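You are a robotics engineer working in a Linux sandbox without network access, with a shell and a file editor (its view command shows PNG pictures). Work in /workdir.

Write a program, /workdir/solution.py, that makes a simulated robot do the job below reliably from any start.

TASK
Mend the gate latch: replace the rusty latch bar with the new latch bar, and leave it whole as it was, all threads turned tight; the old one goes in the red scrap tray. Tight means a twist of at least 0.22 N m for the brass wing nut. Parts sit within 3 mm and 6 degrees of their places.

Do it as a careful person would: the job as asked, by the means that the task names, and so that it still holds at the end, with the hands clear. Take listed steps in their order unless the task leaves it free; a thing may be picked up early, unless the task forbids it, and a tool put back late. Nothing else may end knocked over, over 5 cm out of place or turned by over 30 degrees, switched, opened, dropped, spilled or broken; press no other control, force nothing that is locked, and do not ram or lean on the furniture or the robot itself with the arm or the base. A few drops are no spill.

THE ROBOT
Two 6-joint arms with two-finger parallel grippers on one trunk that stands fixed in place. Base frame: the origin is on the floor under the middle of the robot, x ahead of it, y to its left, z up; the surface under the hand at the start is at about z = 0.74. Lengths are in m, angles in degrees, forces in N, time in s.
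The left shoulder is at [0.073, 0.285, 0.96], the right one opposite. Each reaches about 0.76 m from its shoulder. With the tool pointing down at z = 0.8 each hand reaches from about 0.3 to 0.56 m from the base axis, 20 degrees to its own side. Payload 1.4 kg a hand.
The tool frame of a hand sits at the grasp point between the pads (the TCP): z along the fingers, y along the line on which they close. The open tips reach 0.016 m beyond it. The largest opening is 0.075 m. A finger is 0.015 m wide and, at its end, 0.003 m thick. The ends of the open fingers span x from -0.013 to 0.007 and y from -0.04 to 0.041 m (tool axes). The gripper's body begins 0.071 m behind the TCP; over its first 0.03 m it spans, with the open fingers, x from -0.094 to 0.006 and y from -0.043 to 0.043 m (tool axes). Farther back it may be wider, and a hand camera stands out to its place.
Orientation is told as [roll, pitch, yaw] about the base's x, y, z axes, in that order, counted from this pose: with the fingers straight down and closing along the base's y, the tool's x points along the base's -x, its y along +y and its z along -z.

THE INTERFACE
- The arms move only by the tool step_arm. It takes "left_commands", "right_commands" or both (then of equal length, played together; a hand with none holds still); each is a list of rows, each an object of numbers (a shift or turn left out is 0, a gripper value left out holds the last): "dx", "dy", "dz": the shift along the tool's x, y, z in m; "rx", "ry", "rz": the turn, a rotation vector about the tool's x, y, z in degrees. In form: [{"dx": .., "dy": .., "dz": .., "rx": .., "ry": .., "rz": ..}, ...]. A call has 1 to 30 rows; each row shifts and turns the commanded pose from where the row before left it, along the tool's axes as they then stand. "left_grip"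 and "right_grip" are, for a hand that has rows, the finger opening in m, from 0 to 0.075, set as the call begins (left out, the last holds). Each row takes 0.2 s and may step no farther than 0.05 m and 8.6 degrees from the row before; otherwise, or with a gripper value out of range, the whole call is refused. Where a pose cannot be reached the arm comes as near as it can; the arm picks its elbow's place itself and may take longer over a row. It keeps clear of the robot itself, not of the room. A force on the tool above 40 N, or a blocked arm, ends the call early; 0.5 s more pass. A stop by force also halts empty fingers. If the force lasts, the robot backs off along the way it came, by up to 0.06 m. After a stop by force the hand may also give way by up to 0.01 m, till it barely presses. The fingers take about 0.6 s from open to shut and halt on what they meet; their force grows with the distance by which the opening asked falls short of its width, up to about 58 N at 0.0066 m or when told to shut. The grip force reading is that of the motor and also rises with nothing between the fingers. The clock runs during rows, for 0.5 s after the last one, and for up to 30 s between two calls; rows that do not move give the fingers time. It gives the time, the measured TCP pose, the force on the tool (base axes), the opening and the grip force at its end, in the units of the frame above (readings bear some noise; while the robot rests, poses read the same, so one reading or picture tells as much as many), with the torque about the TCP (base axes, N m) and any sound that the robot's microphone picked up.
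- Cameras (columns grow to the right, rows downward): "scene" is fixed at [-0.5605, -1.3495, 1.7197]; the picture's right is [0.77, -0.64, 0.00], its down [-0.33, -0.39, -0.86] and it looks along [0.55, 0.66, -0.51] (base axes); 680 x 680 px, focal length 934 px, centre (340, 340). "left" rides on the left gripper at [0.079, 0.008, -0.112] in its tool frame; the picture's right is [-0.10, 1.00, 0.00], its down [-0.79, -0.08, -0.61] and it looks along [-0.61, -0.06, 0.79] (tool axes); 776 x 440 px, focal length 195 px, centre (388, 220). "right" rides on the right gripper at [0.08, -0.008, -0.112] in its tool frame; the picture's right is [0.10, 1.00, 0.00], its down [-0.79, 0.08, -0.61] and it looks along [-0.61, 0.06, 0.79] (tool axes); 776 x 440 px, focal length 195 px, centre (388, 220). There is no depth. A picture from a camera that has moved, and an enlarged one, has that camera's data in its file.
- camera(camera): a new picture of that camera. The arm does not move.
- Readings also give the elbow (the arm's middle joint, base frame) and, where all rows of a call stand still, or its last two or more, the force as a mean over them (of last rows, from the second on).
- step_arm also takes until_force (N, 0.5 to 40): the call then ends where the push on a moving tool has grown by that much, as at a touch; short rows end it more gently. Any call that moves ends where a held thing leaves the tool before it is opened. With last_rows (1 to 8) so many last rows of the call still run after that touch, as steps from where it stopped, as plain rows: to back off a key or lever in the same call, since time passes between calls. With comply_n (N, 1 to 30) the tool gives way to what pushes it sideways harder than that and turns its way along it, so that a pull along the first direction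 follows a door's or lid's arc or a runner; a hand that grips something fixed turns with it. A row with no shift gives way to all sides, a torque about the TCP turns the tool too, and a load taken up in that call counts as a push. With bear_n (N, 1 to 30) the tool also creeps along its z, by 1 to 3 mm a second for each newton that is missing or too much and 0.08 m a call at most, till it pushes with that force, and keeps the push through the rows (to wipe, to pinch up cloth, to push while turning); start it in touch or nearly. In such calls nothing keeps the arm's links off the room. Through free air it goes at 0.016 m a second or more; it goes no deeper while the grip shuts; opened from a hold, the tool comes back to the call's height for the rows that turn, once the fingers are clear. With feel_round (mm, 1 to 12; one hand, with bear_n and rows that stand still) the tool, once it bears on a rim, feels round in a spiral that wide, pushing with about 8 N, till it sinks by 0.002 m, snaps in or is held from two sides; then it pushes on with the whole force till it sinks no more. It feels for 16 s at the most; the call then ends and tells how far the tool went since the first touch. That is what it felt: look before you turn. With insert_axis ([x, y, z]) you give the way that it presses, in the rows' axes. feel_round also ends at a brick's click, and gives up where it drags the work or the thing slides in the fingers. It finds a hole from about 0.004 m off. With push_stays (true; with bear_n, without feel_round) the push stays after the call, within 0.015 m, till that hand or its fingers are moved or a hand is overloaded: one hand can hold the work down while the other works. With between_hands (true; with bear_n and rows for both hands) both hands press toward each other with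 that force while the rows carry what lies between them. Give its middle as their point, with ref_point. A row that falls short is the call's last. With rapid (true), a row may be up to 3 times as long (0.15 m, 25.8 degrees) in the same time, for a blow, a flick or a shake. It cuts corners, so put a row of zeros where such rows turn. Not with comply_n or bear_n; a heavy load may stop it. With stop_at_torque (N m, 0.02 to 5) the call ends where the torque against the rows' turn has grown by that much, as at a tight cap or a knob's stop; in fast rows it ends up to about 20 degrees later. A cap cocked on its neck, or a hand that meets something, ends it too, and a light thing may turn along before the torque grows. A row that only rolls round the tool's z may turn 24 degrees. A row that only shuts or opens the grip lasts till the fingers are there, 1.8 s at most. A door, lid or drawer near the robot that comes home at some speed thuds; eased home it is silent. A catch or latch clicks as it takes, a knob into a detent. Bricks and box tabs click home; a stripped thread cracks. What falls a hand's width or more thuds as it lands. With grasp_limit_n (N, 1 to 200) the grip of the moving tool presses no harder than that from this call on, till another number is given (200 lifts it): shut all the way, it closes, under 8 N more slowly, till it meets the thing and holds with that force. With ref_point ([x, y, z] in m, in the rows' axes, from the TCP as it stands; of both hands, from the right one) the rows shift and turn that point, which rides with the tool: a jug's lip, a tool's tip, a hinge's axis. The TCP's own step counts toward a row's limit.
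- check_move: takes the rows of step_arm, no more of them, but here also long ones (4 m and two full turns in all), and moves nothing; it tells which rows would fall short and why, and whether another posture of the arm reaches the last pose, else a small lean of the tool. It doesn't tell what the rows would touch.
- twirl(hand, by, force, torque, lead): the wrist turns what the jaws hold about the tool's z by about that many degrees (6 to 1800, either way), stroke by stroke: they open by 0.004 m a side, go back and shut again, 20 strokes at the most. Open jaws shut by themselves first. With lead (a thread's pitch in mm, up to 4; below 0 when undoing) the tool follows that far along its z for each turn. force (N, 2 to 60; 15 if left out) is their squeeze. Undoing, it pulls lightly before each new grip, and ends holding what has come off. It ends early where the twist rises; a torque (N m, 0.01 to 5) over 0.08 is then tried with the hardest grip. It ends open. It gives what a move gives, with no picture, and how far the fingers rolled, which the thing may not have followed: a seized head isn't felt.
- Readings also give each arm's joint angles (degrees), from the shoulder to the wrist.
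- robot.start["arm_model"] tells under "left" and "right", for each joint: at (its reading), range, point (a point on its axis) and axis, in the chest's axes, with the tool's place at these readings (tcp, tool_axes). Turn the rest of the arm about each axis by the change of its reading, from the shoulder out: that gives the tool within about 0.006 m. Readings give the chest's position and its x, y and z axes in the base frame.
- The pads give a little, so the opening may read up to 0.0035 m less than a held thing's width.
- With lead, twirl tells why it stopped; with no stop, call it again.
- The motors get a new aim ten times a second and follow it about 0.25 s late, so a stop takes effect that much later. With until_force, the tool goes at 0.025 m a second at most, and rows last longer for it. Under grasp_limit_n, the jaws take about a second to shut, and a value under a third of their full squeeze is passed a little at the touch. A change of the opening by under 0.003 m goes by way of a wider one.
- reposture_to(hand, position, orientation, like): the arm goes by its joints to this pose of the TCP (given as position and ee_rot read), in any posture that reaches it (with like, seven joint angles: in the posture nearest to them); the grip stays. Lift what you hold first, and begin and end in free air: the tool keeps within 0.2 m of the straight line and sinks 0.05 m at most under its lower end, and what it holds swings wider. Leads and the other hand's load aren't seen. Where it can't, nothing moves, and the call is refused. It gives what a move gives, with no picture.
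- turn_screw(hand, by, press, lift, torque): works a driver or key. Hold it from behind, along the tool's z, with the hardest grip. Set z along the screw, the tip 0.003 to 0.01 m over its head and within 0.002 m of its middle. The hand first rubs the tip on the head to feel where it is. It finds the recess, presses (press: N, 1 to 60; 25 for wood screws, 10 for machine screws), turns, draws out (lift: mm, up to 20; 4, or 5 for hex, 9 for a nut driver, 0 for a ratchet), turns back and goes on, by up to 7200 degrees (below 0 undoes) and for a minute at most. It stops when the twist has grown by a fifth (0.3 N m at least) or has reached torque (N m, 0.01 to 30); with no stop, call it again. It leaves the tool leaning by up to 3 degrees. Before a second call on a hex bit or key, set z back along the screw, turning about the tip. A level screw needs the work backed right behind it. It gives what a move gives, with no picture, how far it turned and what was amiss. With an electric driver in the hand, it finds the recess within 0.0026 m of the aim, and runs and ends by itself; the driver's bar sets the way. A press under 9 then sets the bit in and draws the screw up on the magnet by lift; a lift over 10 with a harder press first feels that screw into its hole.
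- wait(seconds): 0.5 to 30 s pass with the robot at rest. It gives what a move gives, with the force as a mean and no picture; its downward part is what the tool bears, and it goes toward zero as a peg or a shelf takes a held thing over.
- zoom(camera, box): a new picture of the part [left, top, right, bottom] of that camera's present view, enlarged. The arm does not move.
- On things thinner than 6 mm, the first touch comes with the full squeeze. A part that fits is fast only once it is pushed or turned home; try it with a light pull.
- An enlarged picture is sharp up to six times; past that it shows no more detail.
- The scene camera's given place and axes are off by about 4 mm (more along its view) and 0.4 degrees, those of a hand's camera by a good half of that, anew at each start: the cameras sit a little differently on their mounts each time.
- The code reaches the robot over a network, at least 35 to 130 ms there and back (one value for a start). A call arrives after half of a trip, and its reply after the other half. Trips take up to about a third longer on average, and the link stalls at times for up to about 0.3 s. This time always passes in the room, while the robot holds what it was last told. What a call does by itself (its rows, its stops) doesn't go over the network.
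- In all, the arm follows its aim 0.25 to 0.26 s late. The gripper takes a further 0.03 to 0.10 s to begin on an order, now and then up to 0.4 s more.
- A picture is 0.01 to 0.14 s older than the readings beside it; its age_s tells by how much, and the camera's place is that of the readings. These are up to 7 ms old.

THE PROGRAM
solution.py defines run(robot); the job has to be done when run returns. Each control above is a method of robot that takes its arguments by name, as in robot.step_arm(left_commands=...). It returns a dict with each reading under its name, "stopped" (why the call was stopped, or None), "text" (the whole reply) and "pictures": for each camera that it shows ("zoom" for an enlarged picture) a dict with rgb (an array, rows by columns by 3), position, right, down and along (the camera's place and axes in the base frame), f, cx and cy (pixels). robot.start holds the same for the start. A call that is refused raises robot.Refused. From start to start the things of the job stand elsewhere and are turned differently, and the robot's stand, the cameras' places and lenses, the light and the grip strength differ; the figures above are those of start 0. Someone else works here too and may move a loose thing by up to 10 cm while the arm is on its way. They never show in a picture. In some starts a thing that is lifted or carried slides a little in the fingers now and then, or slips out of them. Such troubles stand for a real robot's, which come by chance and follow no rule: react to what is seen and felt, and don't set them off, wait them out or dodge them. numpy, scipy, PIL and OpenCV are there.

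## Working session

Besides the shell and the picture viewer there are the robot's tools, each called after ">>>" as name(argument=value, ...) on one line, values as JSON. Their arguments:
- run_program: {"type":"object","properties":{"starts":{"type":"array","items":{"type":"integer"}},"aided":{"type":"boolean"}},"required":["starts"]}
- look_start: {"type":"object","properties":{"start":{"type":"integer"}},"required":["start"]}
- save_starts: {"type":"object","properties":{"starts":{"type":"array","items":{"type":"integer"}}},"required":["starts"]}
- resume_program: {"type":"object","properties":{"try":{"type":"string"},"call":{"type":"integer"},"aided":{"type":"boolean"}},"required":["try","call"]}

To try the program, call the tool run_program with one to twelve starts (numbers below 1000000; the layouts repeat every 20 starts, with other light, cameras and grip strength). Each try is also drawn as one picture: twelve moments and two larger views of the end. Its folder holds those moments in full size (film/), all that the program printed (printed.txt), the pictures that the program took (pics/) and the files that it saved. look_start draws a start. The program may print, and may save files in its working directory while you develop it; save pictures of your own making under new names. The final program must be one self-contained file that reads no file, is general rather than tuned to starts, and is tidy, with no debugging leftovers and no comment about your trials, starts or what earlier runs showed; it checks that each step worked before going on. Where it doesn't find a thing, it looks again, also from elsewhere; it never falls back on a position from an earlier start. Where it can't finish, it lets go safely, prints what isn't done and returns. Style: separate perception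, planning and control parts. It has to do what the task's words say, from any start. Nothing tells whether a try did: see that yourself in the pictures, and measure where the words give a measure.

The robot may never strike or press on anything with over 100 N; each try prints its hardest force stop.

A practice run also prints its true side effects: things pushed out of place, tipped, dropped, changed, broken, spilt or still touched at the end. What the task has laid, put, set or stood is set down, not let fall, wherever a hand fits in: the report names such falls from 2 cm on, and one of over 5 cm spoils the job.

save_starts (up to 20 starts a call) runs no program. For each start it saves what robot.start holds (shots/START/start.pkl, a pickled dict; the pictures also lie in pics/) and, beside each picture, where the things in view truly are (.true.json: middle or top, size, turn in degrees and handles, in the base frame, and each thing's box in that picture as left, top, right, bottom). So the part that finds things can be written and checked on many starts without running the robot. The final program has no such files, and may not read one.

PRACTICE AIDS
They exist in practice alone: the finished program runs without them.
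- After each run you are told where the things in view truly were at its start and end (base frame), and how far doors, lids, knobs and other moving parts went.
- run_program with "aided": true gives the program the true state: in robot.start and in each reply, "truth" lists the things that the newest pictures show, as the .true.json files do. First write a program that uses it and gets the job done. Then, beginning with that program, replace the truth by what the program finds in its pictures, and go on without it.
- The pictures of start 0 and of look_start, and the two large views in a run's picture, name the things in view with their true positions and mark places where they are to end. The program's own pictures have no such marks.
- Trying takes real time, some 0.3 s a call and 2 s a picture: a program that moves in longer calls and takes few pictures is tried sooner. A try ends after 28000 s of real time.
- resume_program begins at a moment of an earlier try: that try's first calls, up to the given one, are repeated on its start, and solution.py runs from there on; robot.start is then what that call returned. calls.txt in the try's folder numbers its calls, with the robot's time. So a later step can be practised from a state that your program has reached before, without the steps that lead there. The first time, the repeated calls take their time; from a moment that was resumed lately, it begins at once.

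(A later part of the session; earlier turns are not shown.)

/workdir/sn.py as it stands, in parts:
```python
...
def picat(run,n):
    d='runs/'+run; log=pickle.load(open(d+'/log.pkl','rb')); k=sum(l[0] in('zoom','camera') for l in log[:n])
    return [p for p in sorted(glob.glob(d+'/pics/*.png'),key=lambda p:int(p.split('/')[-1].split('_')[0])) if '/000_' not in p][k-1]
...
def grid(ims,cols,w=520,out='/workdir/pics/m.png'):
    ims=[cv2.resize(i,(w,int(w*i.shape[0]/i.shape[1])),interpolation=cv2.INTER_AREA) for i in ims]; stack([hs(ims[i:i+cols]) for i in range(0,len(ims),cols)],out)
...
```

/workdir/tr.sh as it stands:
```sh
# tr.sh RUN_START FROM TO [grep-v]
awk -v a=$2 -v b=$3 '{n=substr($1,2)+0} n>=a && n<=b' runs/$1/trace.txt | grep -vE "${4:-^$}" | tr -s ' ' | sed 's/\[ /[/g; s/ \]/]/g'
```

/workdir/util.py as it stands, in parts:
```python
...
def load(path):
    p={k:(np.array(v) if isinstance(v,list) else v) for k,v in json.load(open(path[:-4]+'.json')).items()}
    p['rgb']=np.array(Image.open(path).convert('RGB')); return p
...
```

>>> run_program(starts=[60,61,62,63,65,66,67,68,74,75,76,79], aided=true)

```text
start 60: the program ran to its end; ended at 792 s after 396 calls; force stops 0; side effects: none; picture: runs/015_start60/film.png
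truly, at the start (base frame, m): latch board middle [0.378, -0.193, 0.772], turned -96.0 degrees; new latch bar middle [0.396, -0.507, 0.758], turned 48.0 degrees; iron rosette middle [0.392, -0.068, 0.789], turned -96.0 degrees; guide strap middle [0.372, -0.247, 0.79], turned -6.0 degrees; brass wing nut middle [0.392, -0.068, 0.803], turned -96.0 degrees; brass wing nut middle [0.338, -0.244, 0.805], turned -96.0 degrees; brass wing nut middle [0.406, -0.251, 0.805], turned -96.0 degrees; rusty latch bar middle [0.379, -0.183, 0.795], turned -96.0 degrees; red scrap tray top [0.39, 0.065, 0.744], turned -90.0 degrees; red scrap tray middle [0.39, 0.065, 0.755], turned -90.0 degrees; gate latch leaflet middle [0.575, -0.241, 0.888], turned -88.0 degrees; beeswax candle middle [0.285, 0.314, 0.783], turned -90.0 degrees; beeswax candle middle [0.285, 0.362, 0.783], turned -90.0 degrees; brass spacer middle [0.155, 0.35, 0.757], turned -90.0 degrees; beeswax candle middle [0.285, 0.41, 0.783], turned -90.0 degrees
truly, at the end (base frame, m): latch board middle [0.367, -0.197, 0.772], turned -93.0 degrees; new latch bar middle [0.396, -0.507, 0.758], turned 48.0 degrees; iron rosette middle [0.374, -0.073, 0.789], turned -114.0 degrees; guide strap middle [0.364, -0.252, 0.79], turned -3.0 degrees; brass wing nut middle [0.322, -0.117, 0.778], turned -166.0 degrees; brass wing nut middle [0.331, -0.25, 0.805], turned -93.0 degrees; brass wing nut middle [0.398, -0.253, 0.805], turned -93.0 degrees; rusty latch bar middle [0.376, -0.187, 0.795], turned -89.0 degrees; red scrap tray top [0.39, 0.065, 0.744], turned -90.0 degrees; beeswax candle middle [0.285, 0.314, 0.783], turned -90.0 degrees; beeswax candle middle [0.285, 0.362, 0.783], turned -90.0 degrees; red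 scrap tray middle [0.39, 0.065, 0.755], turned -90.0 degrees; gate latch leaflet middle [0.575, -0.241, 0.888], turned -88.0 degrees; candlestick leaflet middle [0.478, 0.655, 0.873], turned -90.0 degrees
f91s!f2=OK f2=OK f2=OK f2=OK f91s!f122s!f92s!f11=OK f97s!f91s!f121s!f2=OK
[302] !!stopped in row 3 (right hand): the held thing left
calls 396 pics 105 clock 792.0 cpu 289

start 61: the program ran to its end; ended at 488 s after 274 calls; force stops 0; side effects: none; picture: runs/015_start61/film.png
truly, at the start (base frame, m): latch board middle [0.347, -0.125, 0.772], turned -112.0 degrees; new latch bar middle [0.427, -0.416, 0.758], turned 2.0 degrees; iron rosette middle [0.395, -0.01, 0.789], turned -112.0 degrees; guide strap middle [0.327, -0.176, 0.79], turned -22.0 degrees; brass wing nut middle [0.395, -0.01, 0.803], turned -112.0 degrees; brass wing nut middle [0.295, -0.163, 0.805], turned -112.0 degrees; brass wing nut middle [0.358, -0.189, 0.805], turned -112.0 degrees; rusty latch bar middle [0.351, -0.116, 0.795], turned -112.0 degrees; red scrap tray top [0.39, 0.165, 0.744], turned -90.0 degrees; red scrap tray middle [0.39, 0.165, 0.755], turned -90.0 degrees; gate latch leaflet middle [0.574, -0.117, 0.888], turned -89.0 degrees; beeswax candle middle [0.285, 0.414, 0.783], turned -90.0 degrees
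truly, at the end (base frame, m): latch board middle [0.348, -0.125, 0.772], turned -112.0 degrees; new latch bar middle [0.427, -0.416, 0.758], turned 2.0 degrees; iron rosette middle [0.394, -0.009, 0.789], turned -110.0 degrees; guide strap middle [0.327, -0.176, 0.79], turned -22.0 degrees; brass wing nut middle [0.426, -0.03, 0.776], turned 132.0 degrees; brass wing nut middle [0.295, -0.163, 0.805], turned -112.0 degrees; brass wing nut middle [0.358, -0.189, 0.805], turned -112.0 degrees; rusty latch bar middle [0.352, -0.116, 0.795], turned -112.0 degrees; red scrap tray top [0.39, 0.165, 0.744], turned -90.0 degrees; gate latch leaflet middle [0.574, -0.117, 0.888], turned -89.0 degrees; beeswax candle middle [0.285, 0.414, 0.783], turned -90.0 degrees; beeswax candle middle [0.285, 0.462, 0.783], turned -90.0 degrees; beeswax candle middle [0.285, 0.51, 0.783], turned -90.0 degrees; red scrap tray middle [0.39, 0.165, 0.755], turned -90.0 degrees; beeswax candle middle [0.285, 0.558, 0.783], turned -90.0 degrees; beeswax candle middle [0.285, 0.606, 0.783], turned -90.0 degrees
f3=OK f3=OK f1=OK f2=OK f115s!f114s!f112s!f112s!f113=BAD

calls 274 pics 73 clock 485.0 cpu 122

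start 62: the program ran to its end; ended at 719 s after 338 calls; force stops 0; side effects: none; picture: runs/015_start62/film.png
truly, at the start (base frame, m): latch board middle [0.337, -0.157, 0.772], turned -87.0 degrees; new latch bar middle [0.318, -0.444, 0.758], turned -6.0 degrees; iron rosette middle [0.331, -0.032, 0.789], turned -87.0 degrees; guide strap middle [0.34, -0.212, 0.79], turned 3.0 degrees; brass wing nut middle [0.331, -0.032, 0.803], turned -87.0 degrees; brass wing nut middle [0.306, -0.213, 0.805], turned -87.0 degrees; brass wing nut middle [0.374, -0.21, 0.805], turned -87.0 degrees; rusty latch bar middle [0.337, -0.147, 0.795], turned -87.0 degrees; red scrap tray top [0.34, 0.115, 0.744], turned -90.0 degrees; gate latch leaflet middle [0.498, -0.186, 0.888], turned -93.0 degrees; red scrap tray middle [0.34, 0.115, 0.755], turned -90.0 degrees; beeswax candle middle [0.235, 0.364, 0.783], turned -90.0 degrees; beeswax candle middle [0.235, 0.412, 0.783], turned -90.0 degrees; beeswax candle middle [0.235, 0.46, 0.783], turned -90.0 degrees
truly, at the end (base frame, m): latch board middle [0.328, -0.155, 0.772], turned -84.0 degrees; new latch bar middle [0.318, -0.444, 0.758], turned -6.0 degrees; iron rosette middle [0.315, -0.031, 0.789], turned -55.0 degrees; guide strap middle [0.334, -0.21, 0.79], turned 6.0 degrees; brass wing nut middle [0.361, -0.078, 0.778], turned -64.0 degrees; brass wing nut middle [0.3, -0.213, 0.805], turned -84.0 degrees; brass wing nut middle [0.368, -0.207, 0.805], turned -84.0 degrees; rusty latch bar middle [0.327, -0.146, 0.795], turned -84.0 degrees; red scrap tray top [0.34, 0.115, 0.744], turned -90.0 degrees; gate latch leaflet middle [0.498, -0.187, 0.888], turned -93.0 degrees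; red scrap tray middle [0.34, 0.115, 0.755], turned -90.0 degrees
f109s!f108s!f108s!f1=OK f91s!f2=OK f1=OK f1=OK f128s1=OK

calls 338 pics 90 clock 719.1 cpu 313

start 63: the program ran to its end; ended at 454 s after 285 calls; force stops 0; side effects: none; picture: runs/015_start63/film.png
truly, at the start (base frame, m): latch board middle [0.385, -0.007, 0.772], turned -102.0 degrees; new latch bar middle [0.465, -0.319, 0.758], turned 13.0 degrees; iron rosette middle [0.41, 0.115, 0.789], turned -102.0 degrees; guide strap middle [0.374, -0.061, 0.79], turned -12.0 degrees; brass wing nut middle [0.41, 0.115, 0.803], turned -102.0 degrees; brass wing nut middle [0.341, -0.055, 0.805], turned -102.0 degrees; brass wing nut middle [0.408, -0.068, 0.805], turned -102.0 degrees; rusty latch bar middle [0.387, 0.002, 0.795], turned -102.0 degrees; red scrap tray top [0.39, 0.265, 0.744], turned -90.0 degrees; red scrap tray middle [0.39, 0.265, 0.755], turned -90.0 degrees; gate latch leaflet middle [0.557, -0.047, 0.888], turned -90.0 degrees; beeswax candle middle [0.285, 0.514, 0.783], turned -90.0 degrees; beeswax candle middle [0.285, 0.562, 0.783], turned -90.0 degrees
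truly, at the end (base frame, m): latch board middle [0.385, -0.008, 0.772], turned -101.0 degrees; new latch bar middle [0.465, -0.319, 0.758], turned 13.0 degrees; iron rosette middle [0.41, 0.115, 0.789], turned -101.0 degrees; guide strap middle [0.374, -0.062, 0.79], turned -11.0 degrees; brass wing nut middle [0.285, 0.008, 0.75], turned 17.0 degrees; brass wing nut middle [0.341, -0.055, 0.805], turned -102.0 degrees; brass wing nut middle [0.407, -0.069, 0.805], turned -101.0 degrees; rusty latch bar middle [0.387, 0.002, 0.795], turned -101.0 degrees; red scrap tray top [0.39, 0.265, 0.744], turned -90.0 degrees; gate latch leaflet middle [0.559, -0.047, 0.888], turned -91.0 degrees; red scrap tray middle [0.39, 0.265, 0.755], turned -90.0 degrees
f122s!f89s!f91s!f89s!f3=BAD

calls 285 pics 69 clock 453.9 cpu 123

start 65: the program ran to its end; ended at 430 s after 210 calls; force stops 0; side effects: none; picture: runs/015_start65/film.png
truly, at the start (base frame, m): latch board middle [0.265, -0.155, 0.772], turned -116.0 degrees; new latch bar middle [0.267, -0.396, 0.758], turned 5.0 degrees; iron rosette middle [0.32, -0.043, 0.789], turned -116.0 degrees; guide strap middle [0.241, -0.205, 0.79], turned -26.0 degrees; brass wing nut middle [0.32, -0.043, 0.803], turned -116.0 degrees; brass wing nut middle [0.21, -0.19, 0.805], turned -116.0 degrees; brass wing nut middle [0.271, -0.22, 0.805], turned -116.0 degrees; rusty latch bar middle [0.269, -0.147, 0.795], turned -116.0 degrees; red scrap tray top [0.29, 0.115, 0.744], turned -90.0 degrees; gate latch leaflet middle [0.474, -0.175, 0.888], turned -90.0 degrees; red scrap tray middle [0.29, 0.115, 0.755], turned -90.0 degrees; beeswax candle middle [0.185, 0.364, 0.783], turned -90.0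 degrees
truly, at the end (base frame, m): latch board middle [0.264, -0.156, 0.772], turned -116.0 degrees; new latch bar middle [0.267, -0.396, 0.758], turned 5.0 degrees; iron rosette middle [0.319, -0.043, 0.789], turned -116.0 degrees; guide strap middle [0.24, -0.205, 0.79], turned -26.0 degrees; brass wing nut middle [0.275, -0.058, 0.776], turned -55.0 degrees; brass wing nut middle [0.209, -0.19, 0.805], turned -116.0 degrees; brass wing nut middle [0.27, -0.22, 0.805], turned -116.0 degrees; rusty latch bar middle [0.268, -0.147, 0.795], turned -116.0 degrees; red scrap tray top [0.29, 0.115, 0.744], turned -90.0 degrees; gate latch leaflet middle [0.474, -0.175, 0.888], turned -90.0 degrees; red scrap tray middle [0.29, 0.115, 0.755], turned -90.0 degrees
f87s!f90s2=OK f114s!f114s!f114s!f114s!f114=BAD
[143] !!stopped in row 7 (right hand): the held thing left
calls 210 pics 56 clock 429.4 cpu 150

start 66: the program ran to its end; ended at 525 s after 262 calls; force stops 0; side effects: latch nut on the floor; picture: runs/015_start66/film.png
truly, at the start (base frame, m): latch board middle [0.35, -0.102, 0.772], turned -88.0 degrees; new latch bar middle [0.411, -0.385, 0.758], turned -138.0 degrees; iron rosette middle [0.344, 0.023, 0.789], turned -88.0 degrees; guide strap middle [0.352, -0.157, 0.79], turned 2.0 degrees; brass wing nut middle [0.344, 0.023, 0.803], turned -88.0 degrees; brass wing nut middle [0.318, -0.158, 0.805], turned -88.0 degrees; brass wing nut middle [0.386, -0.155, 0.805], turned -88.0 degrees; rusty latch bar middle [0.349, -0.092, 0.795], turned -88.0 degrees; red scrap tray top [0.44, 0.165, 0.744], turned -90.0 degrees; gate latch leaflet middle [0.608, -0.131, 0.888], turned -85.0 degrees; red scrap tray middle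 [0.44, 0.165, 0.755], turned -90.0 degrees; beeswax candle middle [0.335, 0.414, 0.783], turned -90.0 degrees
truly, at the end (base frame, m): latch board middle [0.349, -0.102, 0.772], turned -87.0 degrees; new latch bar middle [0.411, -0.385, 0.758], turned -138.0 degrees; iron rosette middle [0.343, 0.022, 0.789], turned -87.0 degrees; guide strap middle [0.351, -0.157, 0.79], turned 3.0 degrees; brass wing nut middle [0.317, -0.158, 0.805], turned -87.0 degrees; brass wing nut middle [0.385, -0.155, 0.805], turned -87.0 degrees; rusty latch bar middle [0.348, -0.092, 0.795], turned -87.0 degrees; red scrap tray top [0.44, 0.165, 0.744], turned -90.0 degrees; beeswax candle middle [0.335, 0.414, 0.783], turned -90.0 degrees; beeswax candle middle [0.335, 0.462, 0.783], turned -90.0 degrees; brass spacer middle [0.205, 0.45, 0.757], turned -90.0 degrees; beeswax candle middle [0.335, 0.51, 0.783], turned -90.0 degrees; red scrap tray middle [0.44, 0.165, 0.755], turned -90.0 degrees; iron ball middle [0.205, 0.535, 0.76], turned -90.0 degrees; beeswax candle middle [0.335, 0.558, 0.783], turned -90.0 degrees; beeswax candle middle [0.335, 0.606, 0.783], turned -90.0 degrees
f100s!f0=OK f1=OK f!=BAD
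[175] !!the left forearm leant on something, up to 5 N [197] !!heard: thud, thud, thud
calls 262 pics 91 clock 525.1 cpu 189

start 67: the program ran to its end; ended at 413 s after 194 calls; force stops 0; side effects: none; picture: runs/015_start67/film.png
truly, at the start (base frame, m): latch board middle [0.393, -0.145, 0.772], turned -110.0 degrees; new latch bar middle [0.407, -0.476, 0.758], turned -20.0 degrees; iron rosette middle [0.437, -0.028, 0.789], turned -110.0 degrees; guide strap middle [0.374, -0.197, 0.79], turned -20.0 degrees; brass wing nut middle [0.437, -0.028, 0.803], turned -110.0 degrees; brass wing nut middle [0.342, -0.185, 0.805], turned -110.0 degrees; brass wing nut middle [0.406, -0.209, 0.805], turned -110.0 degrees; rusty latch bar middle [0.397, -0.136, 0.795], turned -110.0 degrees; red scrap tray top [0.44, 0.115, 0.744], turned -90.0 degrees; red scrap tray middle [0.44, 0.115, 0.755], turned -90.0 degrees; beeswax candle middle [0.335, 0.364, 0.783], turned -90.0 degrees; gate latch leaflet middle [0.609, -0.183, 0.888], turned -89.0 degrees; beeswax candle middle [0.335, 0.412, 0.783], turned -90.0 degrees; brass spacer middle [0.205, 0.4, 0.757], turned -90.0 degrees; beeswax candle middle [0.335, 0.46, 0.783], turned -90.0 degrees
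truly, at the end (base frame, m): latch board middle [0.393, -0.146, 0.772], turned -110.0 degrees; new latch bar middle [0.407, -0.476, 0.758], turned -20.0 degrees; iron rosette middle [0.437, -0.029, 0.789], turned -110.0 degrees; guide strap middle [0.374, -0.197, 0.79], turned -21.0 degrees; brass wing nut middle [0.45, -0.077, 0.776], turned 38.0 degrees; brass wing nut middle [0.342, -0.186, 0.805], turned -110.0 degrees; brass wing nut middle [0.406, -0.209, 0.805], turned -110.0 degrees; rusty latch bar middle [0.396, -0.137, 0.795], turned -110.0 degrees; red scrap tray top [0.44, 0.115, 0.744], turned -90.0 degrees; gate latch leaflet middle [0.609, -0.183, 0.888], turned -89.0 degrees; beeswax candle middle [0.335, 0.364, 0.783], turned -90.0 degrees; beeswax candle middle [0.335, 0.412, 0.783], turned -90.0 degrees; brass spacer middle [0.205, 0.4, 0.757], turned -90.0 degrees; beeswax candle middle [0.335, 0.46, 0.783], turned -90.0 degrees; red scrap tray middle [0.44, 0.115, 0.755], turned -90.0 degrees; brass candle cup middle [0.128, 0.4, 0.757], turned -90.0 degrees
f114s!f114s!f114s!f114s!f114=BAD

calls 194 pics 54 clock 412.9 cpu 164

start 68: the program ran to its end; ended at 606 s after 306 calls; force stops 0; side effects: none; picture: runs/015_start68/film.png
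truly, at the start (base frame, m): latch board middle [0.293, -0.28, 0.772], turned -90.0 degrees; new latch bar middle [0.443, -0.534, 0.758], turned 170.0 degrees; iron rosette middle [0.293, -0.155, 0.789], turned -90.0 degrees; guide strap middle [0.293, -0.335, 0.79], turned 0.0 degrees; brass wing nut middle [0.293, -0.155, 0.803], turned -90.0 degrees; brass wing nut middle [0.259, -0.335, 0.805], turned -90.0 degrees; brass wing nut middle [0.327, -0.335, 0.805], turned -90.0 degrees; rusty latch bar middle [0.293, -0.27, 0.795], turned -90.0 degrees; red scrap tray top [0.34, 0.065, 0.744], turned -90.0 degrees; gate latch leaflet middle [0.52, -0.269, 0.888], turned -89.0 degrees; red scrap tray middle [0.34, 0.065, 0.755], turned -90.0 degrees; beeswax candle middle [0.235, 0.314, 0.783], turned -90.0 degrees
truly, at the end (base frame, m): latch board middle [0.295, -0.28, 0.772], turned -90.0 degrees; new latch bar middle [0.443, -0.534, 0.758], turned 170.0 degrees; iron rosette middle [0.296, -0.155, 0.789], turned -80.0 degrees; guide strap middle [0.294, -0.335, 0.79], turned 0.0 degrees; brass wing nut middle [0.374, -0.285, 0.753], turned -176.0 degrees; brass wing nut middle [0.26, -0.335, 0.805], turned -90.0 degrees; brass wing nut middle [0.328, -0.335, 0.805], turned -90.0 degrees; rusty latch bar middle [0.3, -0.27, 0.795], turned -88.0 degrees; red scrap tray top [0.34, 0.065, 0.744], turned -90.0 degrees; gate latch leaflet middle [0.52, -0.269, 0.888], turned -89.0 degrees; beeswax candle middle [0.235, 0.314, 0.783], turned -90.0 degrees; beeswax candle middle [0.235, 0.362, 0.783], turned -90.0 degrees; beeswax candle middle [0.235, 0.41, 0.783], turned -90.0 degrees; beeswax candle middle [0.235, 0.458, 0.783], turned -90.0 degrees; beeswax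 candle middle [0.235, 0.506, 0.783], turned -90.0 degrees; red scrap tray middle [0.34, 0.065, 0.755], turned -90.0 degrees
truly, parts that move: bench light switch turns from -12 (shut) to 12 (open) degrees: 12 at the start, 12 to 12 on the way, 12 at the end
f114s!f114s!f1=OK f2=OK f3=OK f90s!f91s!f90s!f40=OK f40=OK f40=OK f40=OK
[247] !!stopped in row 7 (right hand): the held thing left [271] !!stopped in row 1 (right hand): the held thing left [286] !!stopped in row 4 (right hand): the held thing left
calls 306 pics 81 clock 605.6 cpu 217

start 74: the program ran to its end; ended at 709 s after 346 calls; force stops 0; side effects: none; picture: runs/015_start74/film.png
truly, at the start (base frame, m): latch board middle [0.383, -0.186, 0.772], turned -92.0 degrees; new latch bar middle [0.476, -0.507, 0.758], turned -12.0 degrees; iron rosette middle [0.387, -0.061, 0.789], turned -92.0 degrees; guide strap middle [0.381, -0.241, 0.79], turned -2.0 degrees; brass wing nut middle [0.387, -0.061, 0.803], turned -92.0 degrees; brass wing nut middle [0.347, -0.24, 0.805], turned -92.0 degrees; brass wing nut middle [0.415, -0.242, 0.805], turned -92.0 degrees; rusty latch bar middle [0.383, -0.176, 0.795], turned -92.0 degrees; red scrap tray top [0.39, 0.065, 0.744], turned -90.0 degrees; red scrap tray middle [0.39, 0.065, 0.755], turned -90.0 degrees; gate latch leaflet middle [0.543, -0.224, 0.888], turned -90.0 degrees; beeswax candle middle [0.285, 0.314, 0.783], turned -90.0 degrees; beeswax candle middle [0.285, 0.362, 0.783], turned -90.0 degrees; brass spacer middle [0.155, 0.35, 0.757], turned -90.0 degrees; beeswax candle middle [0.285, 0.41, 0.783], turned -90.0 degrees; beeswax candle middle [0.285, 0.458, 0.783], turned -90.0 degrees
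truly, at the end (base frame, m): latch board middle [0.366, -0.188, 0.772], turned -86.0 degrees; new latch bar middle [0.476, -0.507, 0.758], turned -12.0 degrees; iron rosette middle [0.312, -0.082, 0.772], turned -60.0 degrees; guide strap middle [0.37, -0.243, 0.79], turned 4.0 degrees; brass wing nut middle [0.323, -0.117, 0.776], turned -56.0 degrees; brass wing nut middle [0.336, -0.245, 0.805], turned -86.0 degrees; brass wing nut middle [0.404, -0.241, 0.805], turned -86.0 degrees; rusty latch bar middle [0.365, -0.178, 0.795], turned -86.0 degrees; red scrap tray top [0.39, 0.065, 0.744], turned -90.0 degrees; beeswax candle middle [0.285, 0.314, 0.783], turned -90.0 degrees; beeswax candle middle [0.285, 0.362, 0.783], turned -90.0 degrees; beeswax candle middle [0.285, 0.41, 0.783], turned -90.0 degrees; red scrap tray middle [0.39, 0.065, 0.755], turned -90.0 degrees; gate latch leaflet middle [0.556, -0.225, 0.888], turned -94.0 degrees; candlestick leaflet middle [0.479, 0.655, 0.873], turned -90.0 degrees
f2=OK f1=OK f122s!f2=OK f2=OK f115s!f90s!f90s!f91s!f90=BAD
[236] !!the left forearm leant on something, up to 5 N
calls 346 pics 101 clock 706.1 cpu 266

start 75: the program ran to its end; ended at 752 s after 382 calls; force stops 0; side effects: none; picture: runs/015_start75/film.png
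truly, at the start (base frame, m): latch board middle [0.271, -0.155, 0.772], turned -108.0 degrees; new latch bar middle [0.309, -0.512, 0.758], turned -25.0 degrees; iron rosette middle [0.309, -0.035, 0.789], turned -108.0 degrees; guide strap middle [0.255, -0.207, 0.79], turned -18.0 degrees; brass wing nut middle [0.309, -0.035, 0.803], turned -108.0 degrees; brass wing nut middle [0.222, -0.197, 0.805], turned -108.0 degrees; brass wing nut middle [0.287, -0.217, 0.805], turned -108.0 degrees; rusty latch bar middle [0.274, -0.145, 0.795], turned -108.0 degrees; red scrap tray top [0.29, 0.115, 0.744], turned -90.0 degrees; gate latch leaflet middle [0.473, -0.198, 0.888], turned -91.0 degrees; red scrap tray middle [0.29, 0.115, 0.755], turned -90.0 degrees; beeswax candle middle [0.185, 0.364, 0.783], turned -90.0 degrees; beeswax candle middle [0.185, 0.412, 0.783], turned -90.0 degrees
truly, at the end (base frame, m): latch board middle [0.271, -0.155, 0.772], turned -107.0 degrees; new latch bar middle [0.309, -0.512, 0.758], turned -25.0 degrees; iron rosette middle [0.308, -0.036, 0.789], turned -111.0 degrees; guide strap middle [0.255, -0.207, 0.79], turned -17.0 degrees; brass wing nut middle [0.268, -0.03, 0.776], turned -9.0 degrees; brass wing nut middle [0.222, -0.197, 0.805], turned -107.0 degrees; brass wing nut middle [0.287, -0.218, 0.805], turned -107.0 degrees; rusty latch bar middle [0.274, -0.145, 0.795], turned -107.0 degrees; red scrap tray top [0.29, 0.116, 0.744], turned -90.0 degrees; red scrap tray middle [0.29, 0.116, 0.755], turned -90.0 degrees; gate latch leaflet middle [0.477, -0.217, 0.888], turned -94.0 degrees; candlestick leaflet middle [0.378, 0.705, 0.873], turned -90.0 degrees
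f115s!f91s!f2=OK f2=OK f2=OK f102s!f1=OK f2=OK f90s!f114s!f114s!f112s!f114=BAD
t on something, up to 7 N [259] !!the left forearm leant on something, up to 9 N [262] !!the left forearm leant on something, up to 4 N [324] !!the left forearm leant on something, up to 5 N [326] !!the left forearm leant on something, up to 6 N [328] !!the left forearm leant on something, up to 5 N
calls 382 pics 102 clock 752.2 cpu 290

start 76: the program ran to its end; ended at 452 s after 285 calls; force stops 0; side effects: none; picture: runs/015_start76/film.png
truly, at the start (base frame, m): latch board middle [0.253, -0.139, 0.772], turned -74.0 degrees; new latch bar middle [0.316, -0.45, 0.758], turned -7.0 degrees; iron rosette middle [0.22, -0.019, 0.789], turned -74.0 degrees; guide strap middle [0.268, -0.192, 0.79], turned 16.0 degrees; brass wing nut middle [0.22, -0.019, 0.803], turned -74.0 degrees; brass wing nut middle [0.235, -0.201, 0.805], turned -74.0 degrees; brass wing nut middle [0.301, -0.183, 0.805], turned -74.0 degrees; rusty latch bar middle [0.251, -0.129, 0.795], turned -74.0 degrees; red scrap tray top [0.29, 0.115, 0.744], turned -90.0 degrees; red scrap tray middle [0.29, 0.115, 0.755], turned -90.0 degrees; gate latch leaflet middle [0.475, -0.182, 0.888], turned -92.0 degrees; beeswax candle middle [0.185, 0.364, 0.783], turned -90.0 degrees; beeswax candle middle [0.185, 0.412, 0.783], turned -90.0 degrees
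truly, at the end (base frame, m): latch board middle [0.254, -0.139, 0.772], turned -75.0 degrees; new latch bar middle [0.316, -0.45, 0.758], turned -7.0 degrees; iron rosette middle [0.22, -0.019, 0.789], turned -74.0 degrees; guide strap middle [0.268, -0.192, 0.79], turned 15.0 degrees; brass wing nut middle [0.257, -0.016, 0.776], turned -11.0 degrees; brass wing nut middle [0.235, -0.201, 0.805], turned -75.0 degrees; brass wing nut middle [0.301, -0.183, 0.805], turned -75.0 degrees; rusty latch bar middle [0.251, -0.13, 0.795], turned -75.0 degrees; red scrap tray top [0.29, 0.115, 0.744], turned -90.0 degrees; beeswax candle middle [0.185, 0.364, 0.783], turned -90.0 degrees; red scrap tray middle [0.29, 0.115, 0.755], turned -90.0 degrees; gate latch leaflet middle [0.475, -0.182, 0.888], turned -92.0 degrees; brass candle cup middle [-0.09, 0.365, 0.757], turned -90.0 degrees; candlestick leaflet middle [0.379, 0.705, 0.873], turned -90.0 degrees; brass candle cup middle [-0.09, 0.435, 0.757], turned -90.0 degrees
f1=OK f114s!f114s!f113s!f114s!f118=BAD

calls 285 pics 68 clock 451.5 cpu 102

start 79: the program ran to its end; ended at 487 s after 216 calls; force stops 0; side effects: none; picture: runs/015_start79/film.png
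truly, at the start (base frame, m): latch board middle [0.352, -0.045, 0.772], turned -79.0 degrees; new latch bar middle [0.339, -0.357, 0.758], turned -11.0 degrees; iron rosette middle [0.328, 0.078, 0.789], turned -79.0 degrees; guide strap middle [0.363, -0.099, 0.79], turned 11.0 degrees; brass wing nut middle [0.328, 0.078, 0.803], turned -79.0 degrees; brass wing nut middle [0.329, -0.106, 0.805], turned -79.0 degrees; brass wing nut middle [0.396, -0.092, 0.805], turned -79.0 degrees; rusty latch bar middle [0.35, -0.035, 0.795], turned -79.0 degrees; red scrap tray top [0.34, 0.215, 0.744], turned -90.0 degrees; gate latch leaflet middle [0.528, -0.088, 0.888], turned -89.0 degrees; red scrap tray middle [0.34, 0.215, 0.755], turned -90.0 degrees; beeswax candle middle [0.235, 0.464, 0.783], turned -90.0 degrees; beeswax candle middle [0.235, 0.512, 0.783], turned -90.0 degrees
truly, at the end (base frame, m): latch board middle [0.352, -0.045, 0.772], turned -79.0 degrees; new latch bar middle [0.339, -0.357, 0.758], turned -11.0 degrees; iron rosette middle [0.328, 0.077, 0.789], turned -79.0 degrees; guide strap middle [0.363, -0.099, 0.79], turned 11.0 degrees; brass wing nut middle [0.221, -0.027, 0.747], turned 97.0 degrees; brass wing nut middle [0.329, -0.106, 0.805], turned -79.0 degrees; brass wing nut middle [0.396, -0.093, 0.805], turned -79.0 degrees; rusty latch bar middle [0.35, -0.035, 0.795], turned -79.0 degrees; red scrap tray top [0.34, 0.215, 0.744], turned -90.0 degrees; beeswax candle middle [0.235, 0.464, 0.783], turned -90.0 degrees; gate latch leaflet middle [0.529, -0.088, 0.888], turned -90.0 degrees; red scrap tray middle [0.34, 0.215, 0.755], turned -90.0 degrees; beeswax candle middle [0.235, 0.512, 0.783], turned -90.0 degrees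; beeswax candle middle [0.235, 0.56, 0.783], turned -90.0 degrees; beeswax candle middle [0.235, 0.608, 0.783], turned -90.0 degrees; beeswax candle middle [0.235, 0.656, 0.783], turned -90.0 degrees
f85s1=OK f122s!f122s!f122s!f121s!f122=BAD

calls 216 pics 53 clock 486.4 cpu 219
```

```bash
cd /workdir; cat > t44.py <<'E'
# per set_upright attempt: compact story
import sys,re
for run in sys.argv[1:]:
    L=open(f'runs/{run}/trace.txt').read().split('\n'); on=False; o=''; lasttr=''; print('==',run)
    for l in L:
        if '== ' in l:
            if o: print(o); o=''
            on='set_upright' in l
            if on: o=l.split()[0][1:]+':'
            continue
        if not on: continue
        n=l.split()[0][1:] if l else ''
        if 'transfer' in l: lasttr=re.sub(r'\.\d?(?=[\] ])','',re.sub(r'\s+',' ',l.split('transfer')[1])).replace('right','r').replace('left','l').replace('[ ','[')
        elif ' arm ' in l and lasttr: o+=lasttr; lasttr=''
        elif 'measure' in l: o+=f" m{n}"+('+' if 'True' in l else '-')+l.split('tilt')[-1][:3]*('tilt' in l)
        elif 'TROUBLE' in l: o+=lasttr+f' !{n}'+l.split('TROUBLE')[1].replace('the pivot wing nut','').replace('  ',' ')[:28]; lasttr=''
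        elif '!!' in l and 'leant' in l: o+=f' LEANT{n}'
        elif '-- lift' in l: o+=' lift'
    if o: print(o)
E
python3 t44.py $(ls runs | grep 015_)
```

```text
== 015_start60
136: r [-0 -17 19] [-0 -16 23] c15.9 m139+90 m139+90 m141+90 m141+90 lift r [0 -16 17] [0 41 113] c4.3 m152-0 !152 does not lie where it was p
238: r [0 7 24] [-0 8 -32] c12.4 m241+90 m241+90 m243+90 m243+90 lift r [0 7 23] [0 7 -32] c4.5 m255+90 m255+90 r [-0 -23 -30] [-0 34 87] c4.0 m257+90 m257+90 m259+90 m259+90 !261 the fingers have not got 
269: r [0 -7 -20] [-0 24 27] c6.2 m272+122 m272+122 m274+122 m274+122 lift r [-0 -7 -20] [-0 23 27] c6.1 m284-90 m284-90 !284 does not lie where it was p
295: r [-0 -17 27] [-0 42 87] c5.4 m298+90 m298+90 m300+90 m300+90 lift m302- !302 has slipped out of the fing
324: r [-7 -15 107] [0 -16 57] c9.1 m327+90 m327+90 !328 is not between the fingers
341: l [0 -8 -74] [0 -8 -62] c9.6 m344+90 m344+90 m346+90 m346+90 lift l [-1 -7 -72] [0 -8 -62] c6.2 m355-91 m355-91 l [0 -23 24] [-0 34 57] c4.5 m357-122 m357-122 !357 is not where it was
362: r [0 8 44] [-0 40 147] c16.8 m366+122 m366+122 m368+122 m368+122 lift r [-0 11 44] [-0 40 146] c11.7 m379+90 m379+90 r [-0 -16 148] [-0 42 87] c6.5 m381+90 m381+90 m383+90 m383+90 lift r [0 -16 147] [-0 42 86] c4.8 m391-0 !391 does not lie where it was p
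== 015_start61
235: None
246: None
254: None
262: None
== 015_start62
140: r [0 -19 4] [-0 -0 62] c17.8 m143+109 m143+109 !144 is not between the fingers
156: r [0 -17 4] [-0 -0 62] c18.4 m159+109 m159+109 !160 is not between the fingers
172: r [0 -10 5 ] [-0 8 62] c11.0 m175+109 m175+109 m177+109 m177+109 lift r [-0 -11 5] [-0 7 152] c8.1 m189-72 m189-72 r [-0 -13 149] [-0 26 35] c3.7 m191+72 m191+72 m193+72 m193+72 !197 the fingers have not got 
229: r [0 6 3] [-0 8 65] c16.2 m233+90 m233+90 m235+90 m235+90 !239 the fingers have not got 
305: r [-0 22 131] [-0 -16 65] c20.0 m308+128 m308+128 m310+128 m310+128 lift r [-0 23 131] [0 -15 65] c5.8 m321+90 m321+90 l [-0 32 64] [0 -26 5] c4.2 m325+90 m325+90 m327+90 m327+90 lift l [0 31 64] [-0 -25 5] c2.1 m338-0
== 015_start63
203: l [0 -7 71] [-0 24 18] c8.6 m206+122 m206+122 m208+122 m208+122 lift l [-0 -5 71] [0 23 18] c4.6 m219+90 m219+90 l [0 -31 21] [-0 26 18] c3.6 m221+90 m221+90 m223+90 m223+90 !224 the fingers have not got 
229: l [-0 -14 47] [-0 42 78] c4.9 m232+90 m232+90 m234+90 m234+90 !237 the fingers have not got 
242: r [1 -16 -2] [0 -16 -41] c12.1 m246+90 m246+90 m248+90 m248+90 lift r [0 -15 -4 ] [0 -16 -41] c5.2 m260+90 m260+90 l [-0 -16 51] [-0 42 78] c5.2 m264+90 m264+90 !265 is not between the fingers
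273: l [-0 -15 52] [-0 42 78] c5.5 m276+90 m276+90 m278+90 m278+90 !280 the fingers have not got 
== 015_start65
132: r [0 4 152] [-0 8 -86] c11.0 m135+90 m135+90 m137+90 m137+90 lift m143- r [-0 -31 -27] [-0 26 34] c2.2 !143 has slipped out of the fing
155: r [-0 -16 -14] [-0 -16 94] c18.1 m158+90 m158+90 m160+90 m160+90 lift r [-0 -24 -13] [0 33 93] c3.2 m171-0
190: None
195: None
200: None
205: None
== 015_start66
134: r [-10 0 59] [0 0 -27] c13.5 m137+90 m137+90 m139+90 m139+90 lift r [-0 -0 62] [-0 -0 -27] c5.3 m150+90 m150+90 l [-0 31 73] [0 -26 2] c4.2 m154+90 m154+90 m156+90 m156+90 !158 the fingers have not got 
== 015_start67
146: r [-0 -8 131] [0 -32 -20] c20.7 m149+114 m149+114 !150 is not between the fingers
158: r [-0 -8 130] [0 -32 -20] c21.2 m161+114 m161+114 !162 is not between the fingers
170: r [-0 -8 131] [-0 -32 -20] c24.6 m173+114 m173+114 !174 is not between the fingers
182: r [-0 -8 130] [-0 -32 -20] c29.7 m185+114 m185+114 !186 is not between the fingers
== 015_start68
132: r [0 0 -61] [-0 24 120] c14.8 m135+114 m135+114 !136 is not between the fingers
144: r [0 -0 -62] [-0 24 120] c15.3 m147+114 m147+114 m149+114 m149+114 lift r [0 -4 -60] [-0 24 120] c6.4 m161+90 m161+90 r [-0 -22 122] [-0 34 0] c4.4 m163+90 m163+90 m165+90 m165+90 lift r [-0 -23 121] [1 34 90] c3.2 m173-0 !173 does not lie where it was p
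223: r [-0 15 25] [-0 16 119] c12.6 m226+90 m226+90 m228+90 m228+90 lift r [0 15 26 ] [0 15 120 ] c6.0 m240+90 m240+90 r [0 -24 122] [-0 34 -0] c4.7 m242+90 m242+90 m244+90 m244+90 lift m247- r [0 -24 122] [-1 34 -1] c2.9 !247 has slipped out of the fing
259: r [0 16 -53] [0 -42 -30] c6.5 m262+90 m262+90 m264+90 m264+90 lift r [-0 16 -53] [-0 -41 -30] c3.5 m271- !271 has slipped out of the fing
276: r [0 -16 19] [-0 -16 59] c6.0 m279+90 m279+90 m281+90 m281+90 lift m286- r [-0 -16 19] [-0 -16 59] c5.4 !286 has slipped out of the fing
== 015_start74
179: r [-0 16 97] [0 -16 -2] c6.5 m182+122 m182+122 m184+122 m184+122 lift r [-0 17 96] [-0 -14 -2] c5.0 m197-90 m197-90 r [0 8 -4] [0 -50 28] c4.6 m199+90 m199+90 m201+90 m201+90 lift r [0 8 -4] [0 -50 28 ] c4.5 !208 has slipped out of the fing
259: l [0 -8 -1] [-0 16 27] c7.2 m262+114 m262+114 l [0 -13 -1] [-0 16 27] c14.8 m264+114 m264+114 m266+114 m266+114 lift l [-0 -8 -2] [-0 15 27] c5.7 m277-90 m277-90 r [-0 -30 32] [-0 26 3] c4.1 m281+90 m281+90 !282 is not between the fingers
294: r [0 -40 33] [-0 18 3] c4.8 m297+90 m297+90 !298 is not between the fingers
310: r [0 -24 33] [-0 34 93] c5.1 m313+90 m313+90 m315+90 m315+90 !319 the fingers have not got 
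330: r [0 -17 33] [-0 42 123] c6.7 m333+91 m333+91 !334 is not between the fingers
== 015_start75
135: r [0 -17 -17] [-0 8 102] c10.9 m138+114 m138+114 m140+114 m140+114 lift r [-0 -12 -13] [-0 8 103] c5.3 m151+90 m151+90 r [0 -31 95 ] [-0 26 42] c4.2 m153+90 m153+90 m155+90 m155+90 !159 the fingers have not got 
170: r [-0 -15 117] [-0 -16 102] c13.7 m174+90 m174+90 m176+90 m176+90 !180 the fingers have not got 
254: l [-13 23 51] [0 24 12] c13.8 m258+90 m258+90 LEANT259 m260+90 m260+90 LEANT262 lift l [0 24 51 ] [-0 24 12] c6.1 m271+90 m271+90 l [-0 -31 -73] [-0 26 12] c3.7 m273+90 m273+90 m275+90 m275+90 !277 the fingers have not got 
322: l [0 16 50] [0 16 12] c9.0 LEANT324 m325+90 m325+90 LEANT326 m327+90 m327+90 LEANT328 lift l [-2 16 50] [-0 16 12] c5.5 m338+90 m338+90 l [0 -31 -77] [-0 26 12] c3.8 m340+90 m340+90 m342+90 m342+90 !346 the fingers have not got 
351: None
363: None
371: None
== 015_start76
243: None
255: None
264: None
276: None
== 015_start79
151: l [-0 -12 10] [-0 -8 11] c6.3 m154+90 m154+90 m156+90 m156+90 lift l [-0 -8 9] [0 -8 11] c4.8 m165+90 m165+90 l [-0 7 11] [0 -50 -19] c4.5 m167+90 m167+90 m169+90 m169+90 lift l [0 8 11] [0 -49 -18] c4.4 m178-0
196: None
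201: None
206: None
211: None
```

```bash
cd /workdir && for x in "60 257 262" "63 221 224" "75 153 159" "68 242 247" "74 199 208" "74 279 282" "67 149 150"; do set -- $x; echo == $x; sh tr.sh 015_start$1 $2 $3 "align|transfer" | uniq | cut -c1-170; done; cat > t45.py <<'E'
from sn import *
ims=[]
for a in sys.argv[1:]:
    r,n=a.split(':'); im=load(picat('015_start'+r,int(n)))['rgb']; im=(255*(np.array(im)/255)**.75).astype(np.uint8).copy(); cv2.putText(im,a,(5,25),0,.9,(255,0,0),2); ims.append(im)
grid(ims,3,600)
E
python3 t45.py 60:259 63:223 75:155 68:244 74:201 74:282 67:150 61:235 65:190 76:243 79:196 68:292
```

```text
== 60 257 262
[257 465s] measure pivot wing nut True [(0.85, 129), (0.84, 129), (0.83, 129)] [47.5 -44.4 -16.9 90.2 -45.9] err[-3. 0.4 0.] yaw-18.4 tilt90
[257 465s] measure pivot wing nut True [] [47.3 -44.8 -16.5 90.2 -26.7] err[-3.5 0.7 0.5] yaw0.9 tilt90
[258 468s] arm r 5 at [307.3 -107.5 786. 0. -24. -29.1] off [-0.4 0. 0.1 0.1 0.2 0.] o46.4 F [-0.3 -0.6 1.5] T-0.02
[259 468s] measure pivot wing nut True [(0.91, 130), (0.91, 130), (0.48, 121)] [47.4 -44.4 -16.9 90.3 -46.] err[-2.9 0.4 0.1] yaw-18.5 tilt90
[259 468s] measure pivot wing nut True [] [47.2 -44.9 -16.5 90.3 -26.] err[-3.5 0.7 0.5] yaw1.5 tilt90
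[260 469s] arm r 1 at [306.8 -107.3 785.9 0.1 -24. -28.7] off [-0.8 0.3 0.1 0.2 0.2 -0.2] o46.4 F [-0.8 -0.3 -0.5] T-0.04
[261 470s] arm r 1 at [311.4 -104.3 791.1 1.2 -24.9 -28.9] off [3.8 3.3 5.2 0.6 -1. 0.1] o23.2 F [-1. -0.9 2.6] T-0.02
[261 470s] TROUBLE the fingers have not got the pivot wing nut
[261 470s] -- recover
[261 470s] -- let_go right
[262 471s] arm r 1 at [312.1 -103.8 792.2 1.3 -25. -28.9] off [0.7 0.6 1.1 0. -0.1 0.] o23.2 F [-1. -0.7 -1.] T-0.05
== 63 221 224
[221 326s] measure pivot wing nut True [(0.94, 128), (0.93, 128), (0.93, 128)] [47.3 -47.3 -17.2 89.7 51.8] err[0.9 -0.8 -0.2] yaw20.5 tilt90
[221 326s] measure pivot wing nut True [] [47.8 -48.1 -16.6 89.7 31.2] err[-0. -1. 0.5] yaw-0.0 tilt90
[222 328s] arm l 5 at [333.8 69.7 785.3 -0. -31.2 19.8] off [-1.6 -0.1 -0.1 -0.2 0.5 -0.2] o46.3 F [-0.3 0. 2.] T0.02
[223 328s] measure pivot wing nut True [(0.92, 129), (0.91, 128), (0.53, 126)] [46.8 -46.5 -17.6 89.8 51.7] err[1.9 -0.4 -0.6] yaw20.4 tilt90
[223 328s] measure pivot wing nut True [] [47.8 -48.5 -16.6 89.8 31.2] err[-0.3 -1. 0.5] yaw-0.1 tilt90
[224 330s] arm l 1 at [330.6 71.7 786.9 1.2 -31.3 18.9] off [-4.5 1.8 1.4 0.8 0.8 -0.4] o21.8 F [-2.2 0.4 5.] T0.06
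[224 330s] TROUBLE the fingers have not got the pivot wing nut
[224 330s] -- recover
[224 330s] -- let_go left
== 75 153 159
[153 288s] measure pivot wing nut True [(0.87, 127), (0.86, 128), (0.49, 130)] [47.3 50.1 -17.6 89.6 130.7] err[0. 0.1 -0.6] yaw19.2 tilt90
[153 288s] measure pivot wing nut True [] [48.6 50.8 -16.6 89.6 112.1] err[0.2 -1.4 0.5] yaw0.6 tilt90
[154 290s] arm r 5 at [342.6 -119.1 784.8 0.4 -31.6 94.2] off [-1.3 -1.6 -0.7 -0. 0.4 -0.1] o46.2 F [-0.6 0.5 1.6] T0.01
[155 290s] measure pivot wing nut True [(0.87, 125), (0.54, 122), (0.53, 127)] [47.2 49.1 -18.4 89.9 129.7] err[-0.2 0.6 -1.4] yaw18.9 tilt90
[155 290s] measure pivot wing nut True [] [51.1 50.8 -16.5 89.9 110.4] err[0.3 -3.6 0.5] yaw-0.4 tilt90
[156 292s] arm r 1 at [341.7 -120. 784.5 0.5 -31.8 93.5] off [-2.3 -0.2 -1. -0.2 0.4 0.2] o46.2 F [3.2 2.2 -1.3] T0.05
[157 293s] arm r 1 at [342.4 -119.9 784.7 0.4 -31.8 93.4] off [-1.5 -0.1 -0.8 -0.1 0.3 0.] o46.2 F [0. -0.5 -0.9] T0.06
[158 293s] arm r 1 at [345.6 -119.7 785.4 -0.2 -32.1 93.7] off [1.7 0.1 -0.1 0.2 -0.2 0.] o46.2 F [0.9 1.2 0.1] T0.03
[159 294s] arm r 1 at [351.1 -116.2 793.8 -1.9 -33. 94.4] off [7.2 3.6 8.4 1.2 -1.5 -0.2] o0.0 F [-0.2 -0.2 1.4] T0.03
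[159 294s] TROUBLE the fingers have not got the pivot wing nut
[159 294s] -- recover
[159 294s] -- let_go right
== 68 242 247
[242 485s] measure pivot wing nut True [(0.87, 128), (0.86, 129), (0.85, 128)] [50. 45.2 -17.4 89.8 103.9] err[-2.4 -1.4 -0.3] yaw-19.3 tilt90
[242 485s] measure pivot wing nut True [] [50.7 45.7 -16.6 89.8 122.7] err[-1.9 -2.1 0.5] yaw-0.6 tilt90
[243 488s] arm r 5 at [348.6 -223. 785.4 0.1 -24. 122.1] off [0.3 -0.3 -0.5 0.1 0.2 -0.3] o46.6 F [-1.1 -0.5 2.] T0.02
[244 488s] measure pivot wing nut True [(0.92, 130), (0.91, 131), (0.49, 126)] [50.9 45.2 -16.8 90.1 103.8] err[-2.1 -2.1 0.2] yaw-19.4 tilt90
[244 488s] measure pivot wing nut True [] [51.3 45.5 -16.5 90.1 123.7] err[-1.8 -2.5 0.5] yaw0.4 tilt90
[245 489s] arm r 1 at [348.1 -223.5 785.5 0.1 -23.9 122.2] off [-0.4 -0.4 -0.4 -0.2 -0. -1.2] o33.7 F [0.3 1. 2.] T0.00
[245 489s] -- lift right
[246 491s] arm r 3 at [348.2 -222.4 797.6 0.3 -24. 122.9] off [-0.3 0.7 -0.3 -0.2 0.2 -0.4] o33.7 F [-1. -0.3 -1.7] T0.01
[246 491s] -- put right 
[246 491s] -- bring right 
[247 493s] !! ['stopped in row 7 (right hand): the held thing left the tool; the commanded pose is now the measured one']
[247 493s] TROUBLE the pivot wing nut has slipped out of the fingers
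[247 493s] -- recover
[247 493s] -- let_go right
== 74 199 208
[199 382s] measure pivot wing nut True [(0.84, 123), (0.83, 123), (0.83, 123)] [50.1 -54.5 -17.8 90.4 159.5] err[-2.2 -0.4 -0.9] yaw-18.4 tilt90
[199 382s] measure pivot wing nut True [] [50.2 -55.1 -16.5 90.4 177.6] err[-2.7 -0.4 0.5] yaw-0.2 tilt90
[200 385s] arm r 5 at [343. -111. 788. 0.1 8. -4.] off [2.9 0.5 1.7 0. -0.4 0.2] o46.4 F [-0.5 0.6 2.4] T0.04
[201 385s] measure pivot wing nut True [(0.87, 123), (0.87, 122), (0.58, 124)] [50.2 -54.5 -18. 90.6 159.9] err[-1.7 -0.1 -1.1] yaw-18.0 tilt90
[201 385s] measure pivot wing nut True [] [50.3 -55.2 -16.4 90.6 177.6] err[-2.5 -0.2 0.5] yaw-0.3 tilt90
[202 386s] arm r 1 at [342. -110.1 787.3 0.3 8.3 -4.1] off [1.6 1.2 1. 0.3 -0.3 0.1] o46.4 F [0.3 0.7 1.4] T0.07
[203 387s] arm r 1 at [341.9 -110.6 787.3 0.2 8.3 -4.3] off [1.5 0.7 1. 0.2 -0.3 -0.1] o46.4 F [-1.2 0.5 1.5] T0.08
[204 388s] arm r 1 at [341.9 -110.7 787.4 0.2 8.3 -4.3] off [1.5 0.6 1. 0.2 -0.3 -0.] o46.4 F [2.3 2.5 1.1] T0.07
[205 389s] arm r 1 at [341.6 -110.8 787.3 0.1 8.4 -4.3] off [1.3 0.5 0.9 0.1 -0.2 -0.1] o33.4 F [0.2 0.1 3.1] T-0.01
[205 389s] -- lift right
[206 390s] arm r 3 at [340. -111.5 797.8 0. 8.7 -4.3] off [-0.4 -0.2 -0.6 0. 0. 0.] o33.4 F [1.4 1. -1.8] T0.02
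[206 390s] -- put right 
[206 390s] -- bring right 
[207 394s] arm r 18 at [332.6 -114.6 798. 0.2 -49.8 27.6] off [-0.6 -3.8 -3.5 -0.2 0.4 -0.5] o33.2 F [-0.2 0.4 1.7] T-0.05
[207 394s] -- press_down right 
[208 396s] TROUBLE the pivot wing nut has slipped out of the fingers
[208 396s] -- recover
[208 396s] -- let_go right
== 74 279 282
[279 565s] arm r 1 at [237.8 -519.5 948.9 -0.2 0.1 -45.5] off [-2.2 0.5 -1.1 -0.1 0.3 -0.5] o47.1 F [-0.8 0. -0.3] T-0.02
[280 568s] arm r 14 at [318.6 -125. 819.7 0.1 -30.9 32.7] off [0.5 0. 2. 0.1 -0.1 -0.2] o47.1 F [-0.2 -1.4 2.5] T0.01
[281 568s] measure pivot wing nut True [(0.89, 130), (0.89, 130), (0.56, 116)] [50.1 -29.2 -16.9 90.8 11.1] err[2.7 0.9 -0.] yaw-19.8 tilt90
[281 568s] measure pivot wing nut True [] [50.5 -29.8 -16.4 90.8 30.3] err[2.1 0.5 0.5] yaw-0.5 tilt90
[282 571s] arm r 5 at [321.8 -122.2 792.7 0.1 -33.9 33.5] off [4.5 3.5 7.4 0.7 -0.9 0.1] o46.9 F [-2.2 -2. 9.3] T0.02
[282 571s] TROUBLE the pivot wing nut is not between the fingers
[282 571s] -- recover
[282 571s] -- let_go right
== 67 149 150
[149 259s] measure pivot wing nut True [(0.97, 128), (0.97, 128), (0.97, 128)] [45. 37.5 -12.4 114.1 -20.6] err[1.2 -0.8 0.3] yaw10.9 tilt114
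[149 259s] measure pivot wing nut True [] [45. 37.3 -12.7 114.1 -28.2] err[1.1 -0.7 0.] yaw3.4 tilt114
[150 261s] arm r 5 at [451.7 -79.1 798.4 0.1 -7.7 131.3] off [-0.6 -0. 11.7 -0.1 -0.1 -0.1] o47.0 F [-1.4 -0.4 6.1] T-0.01
[150 261s] TROUBLE the pivot wing nut is not between the fingers
[150 261s] -- recover
[150 261s] -- let_go right
```

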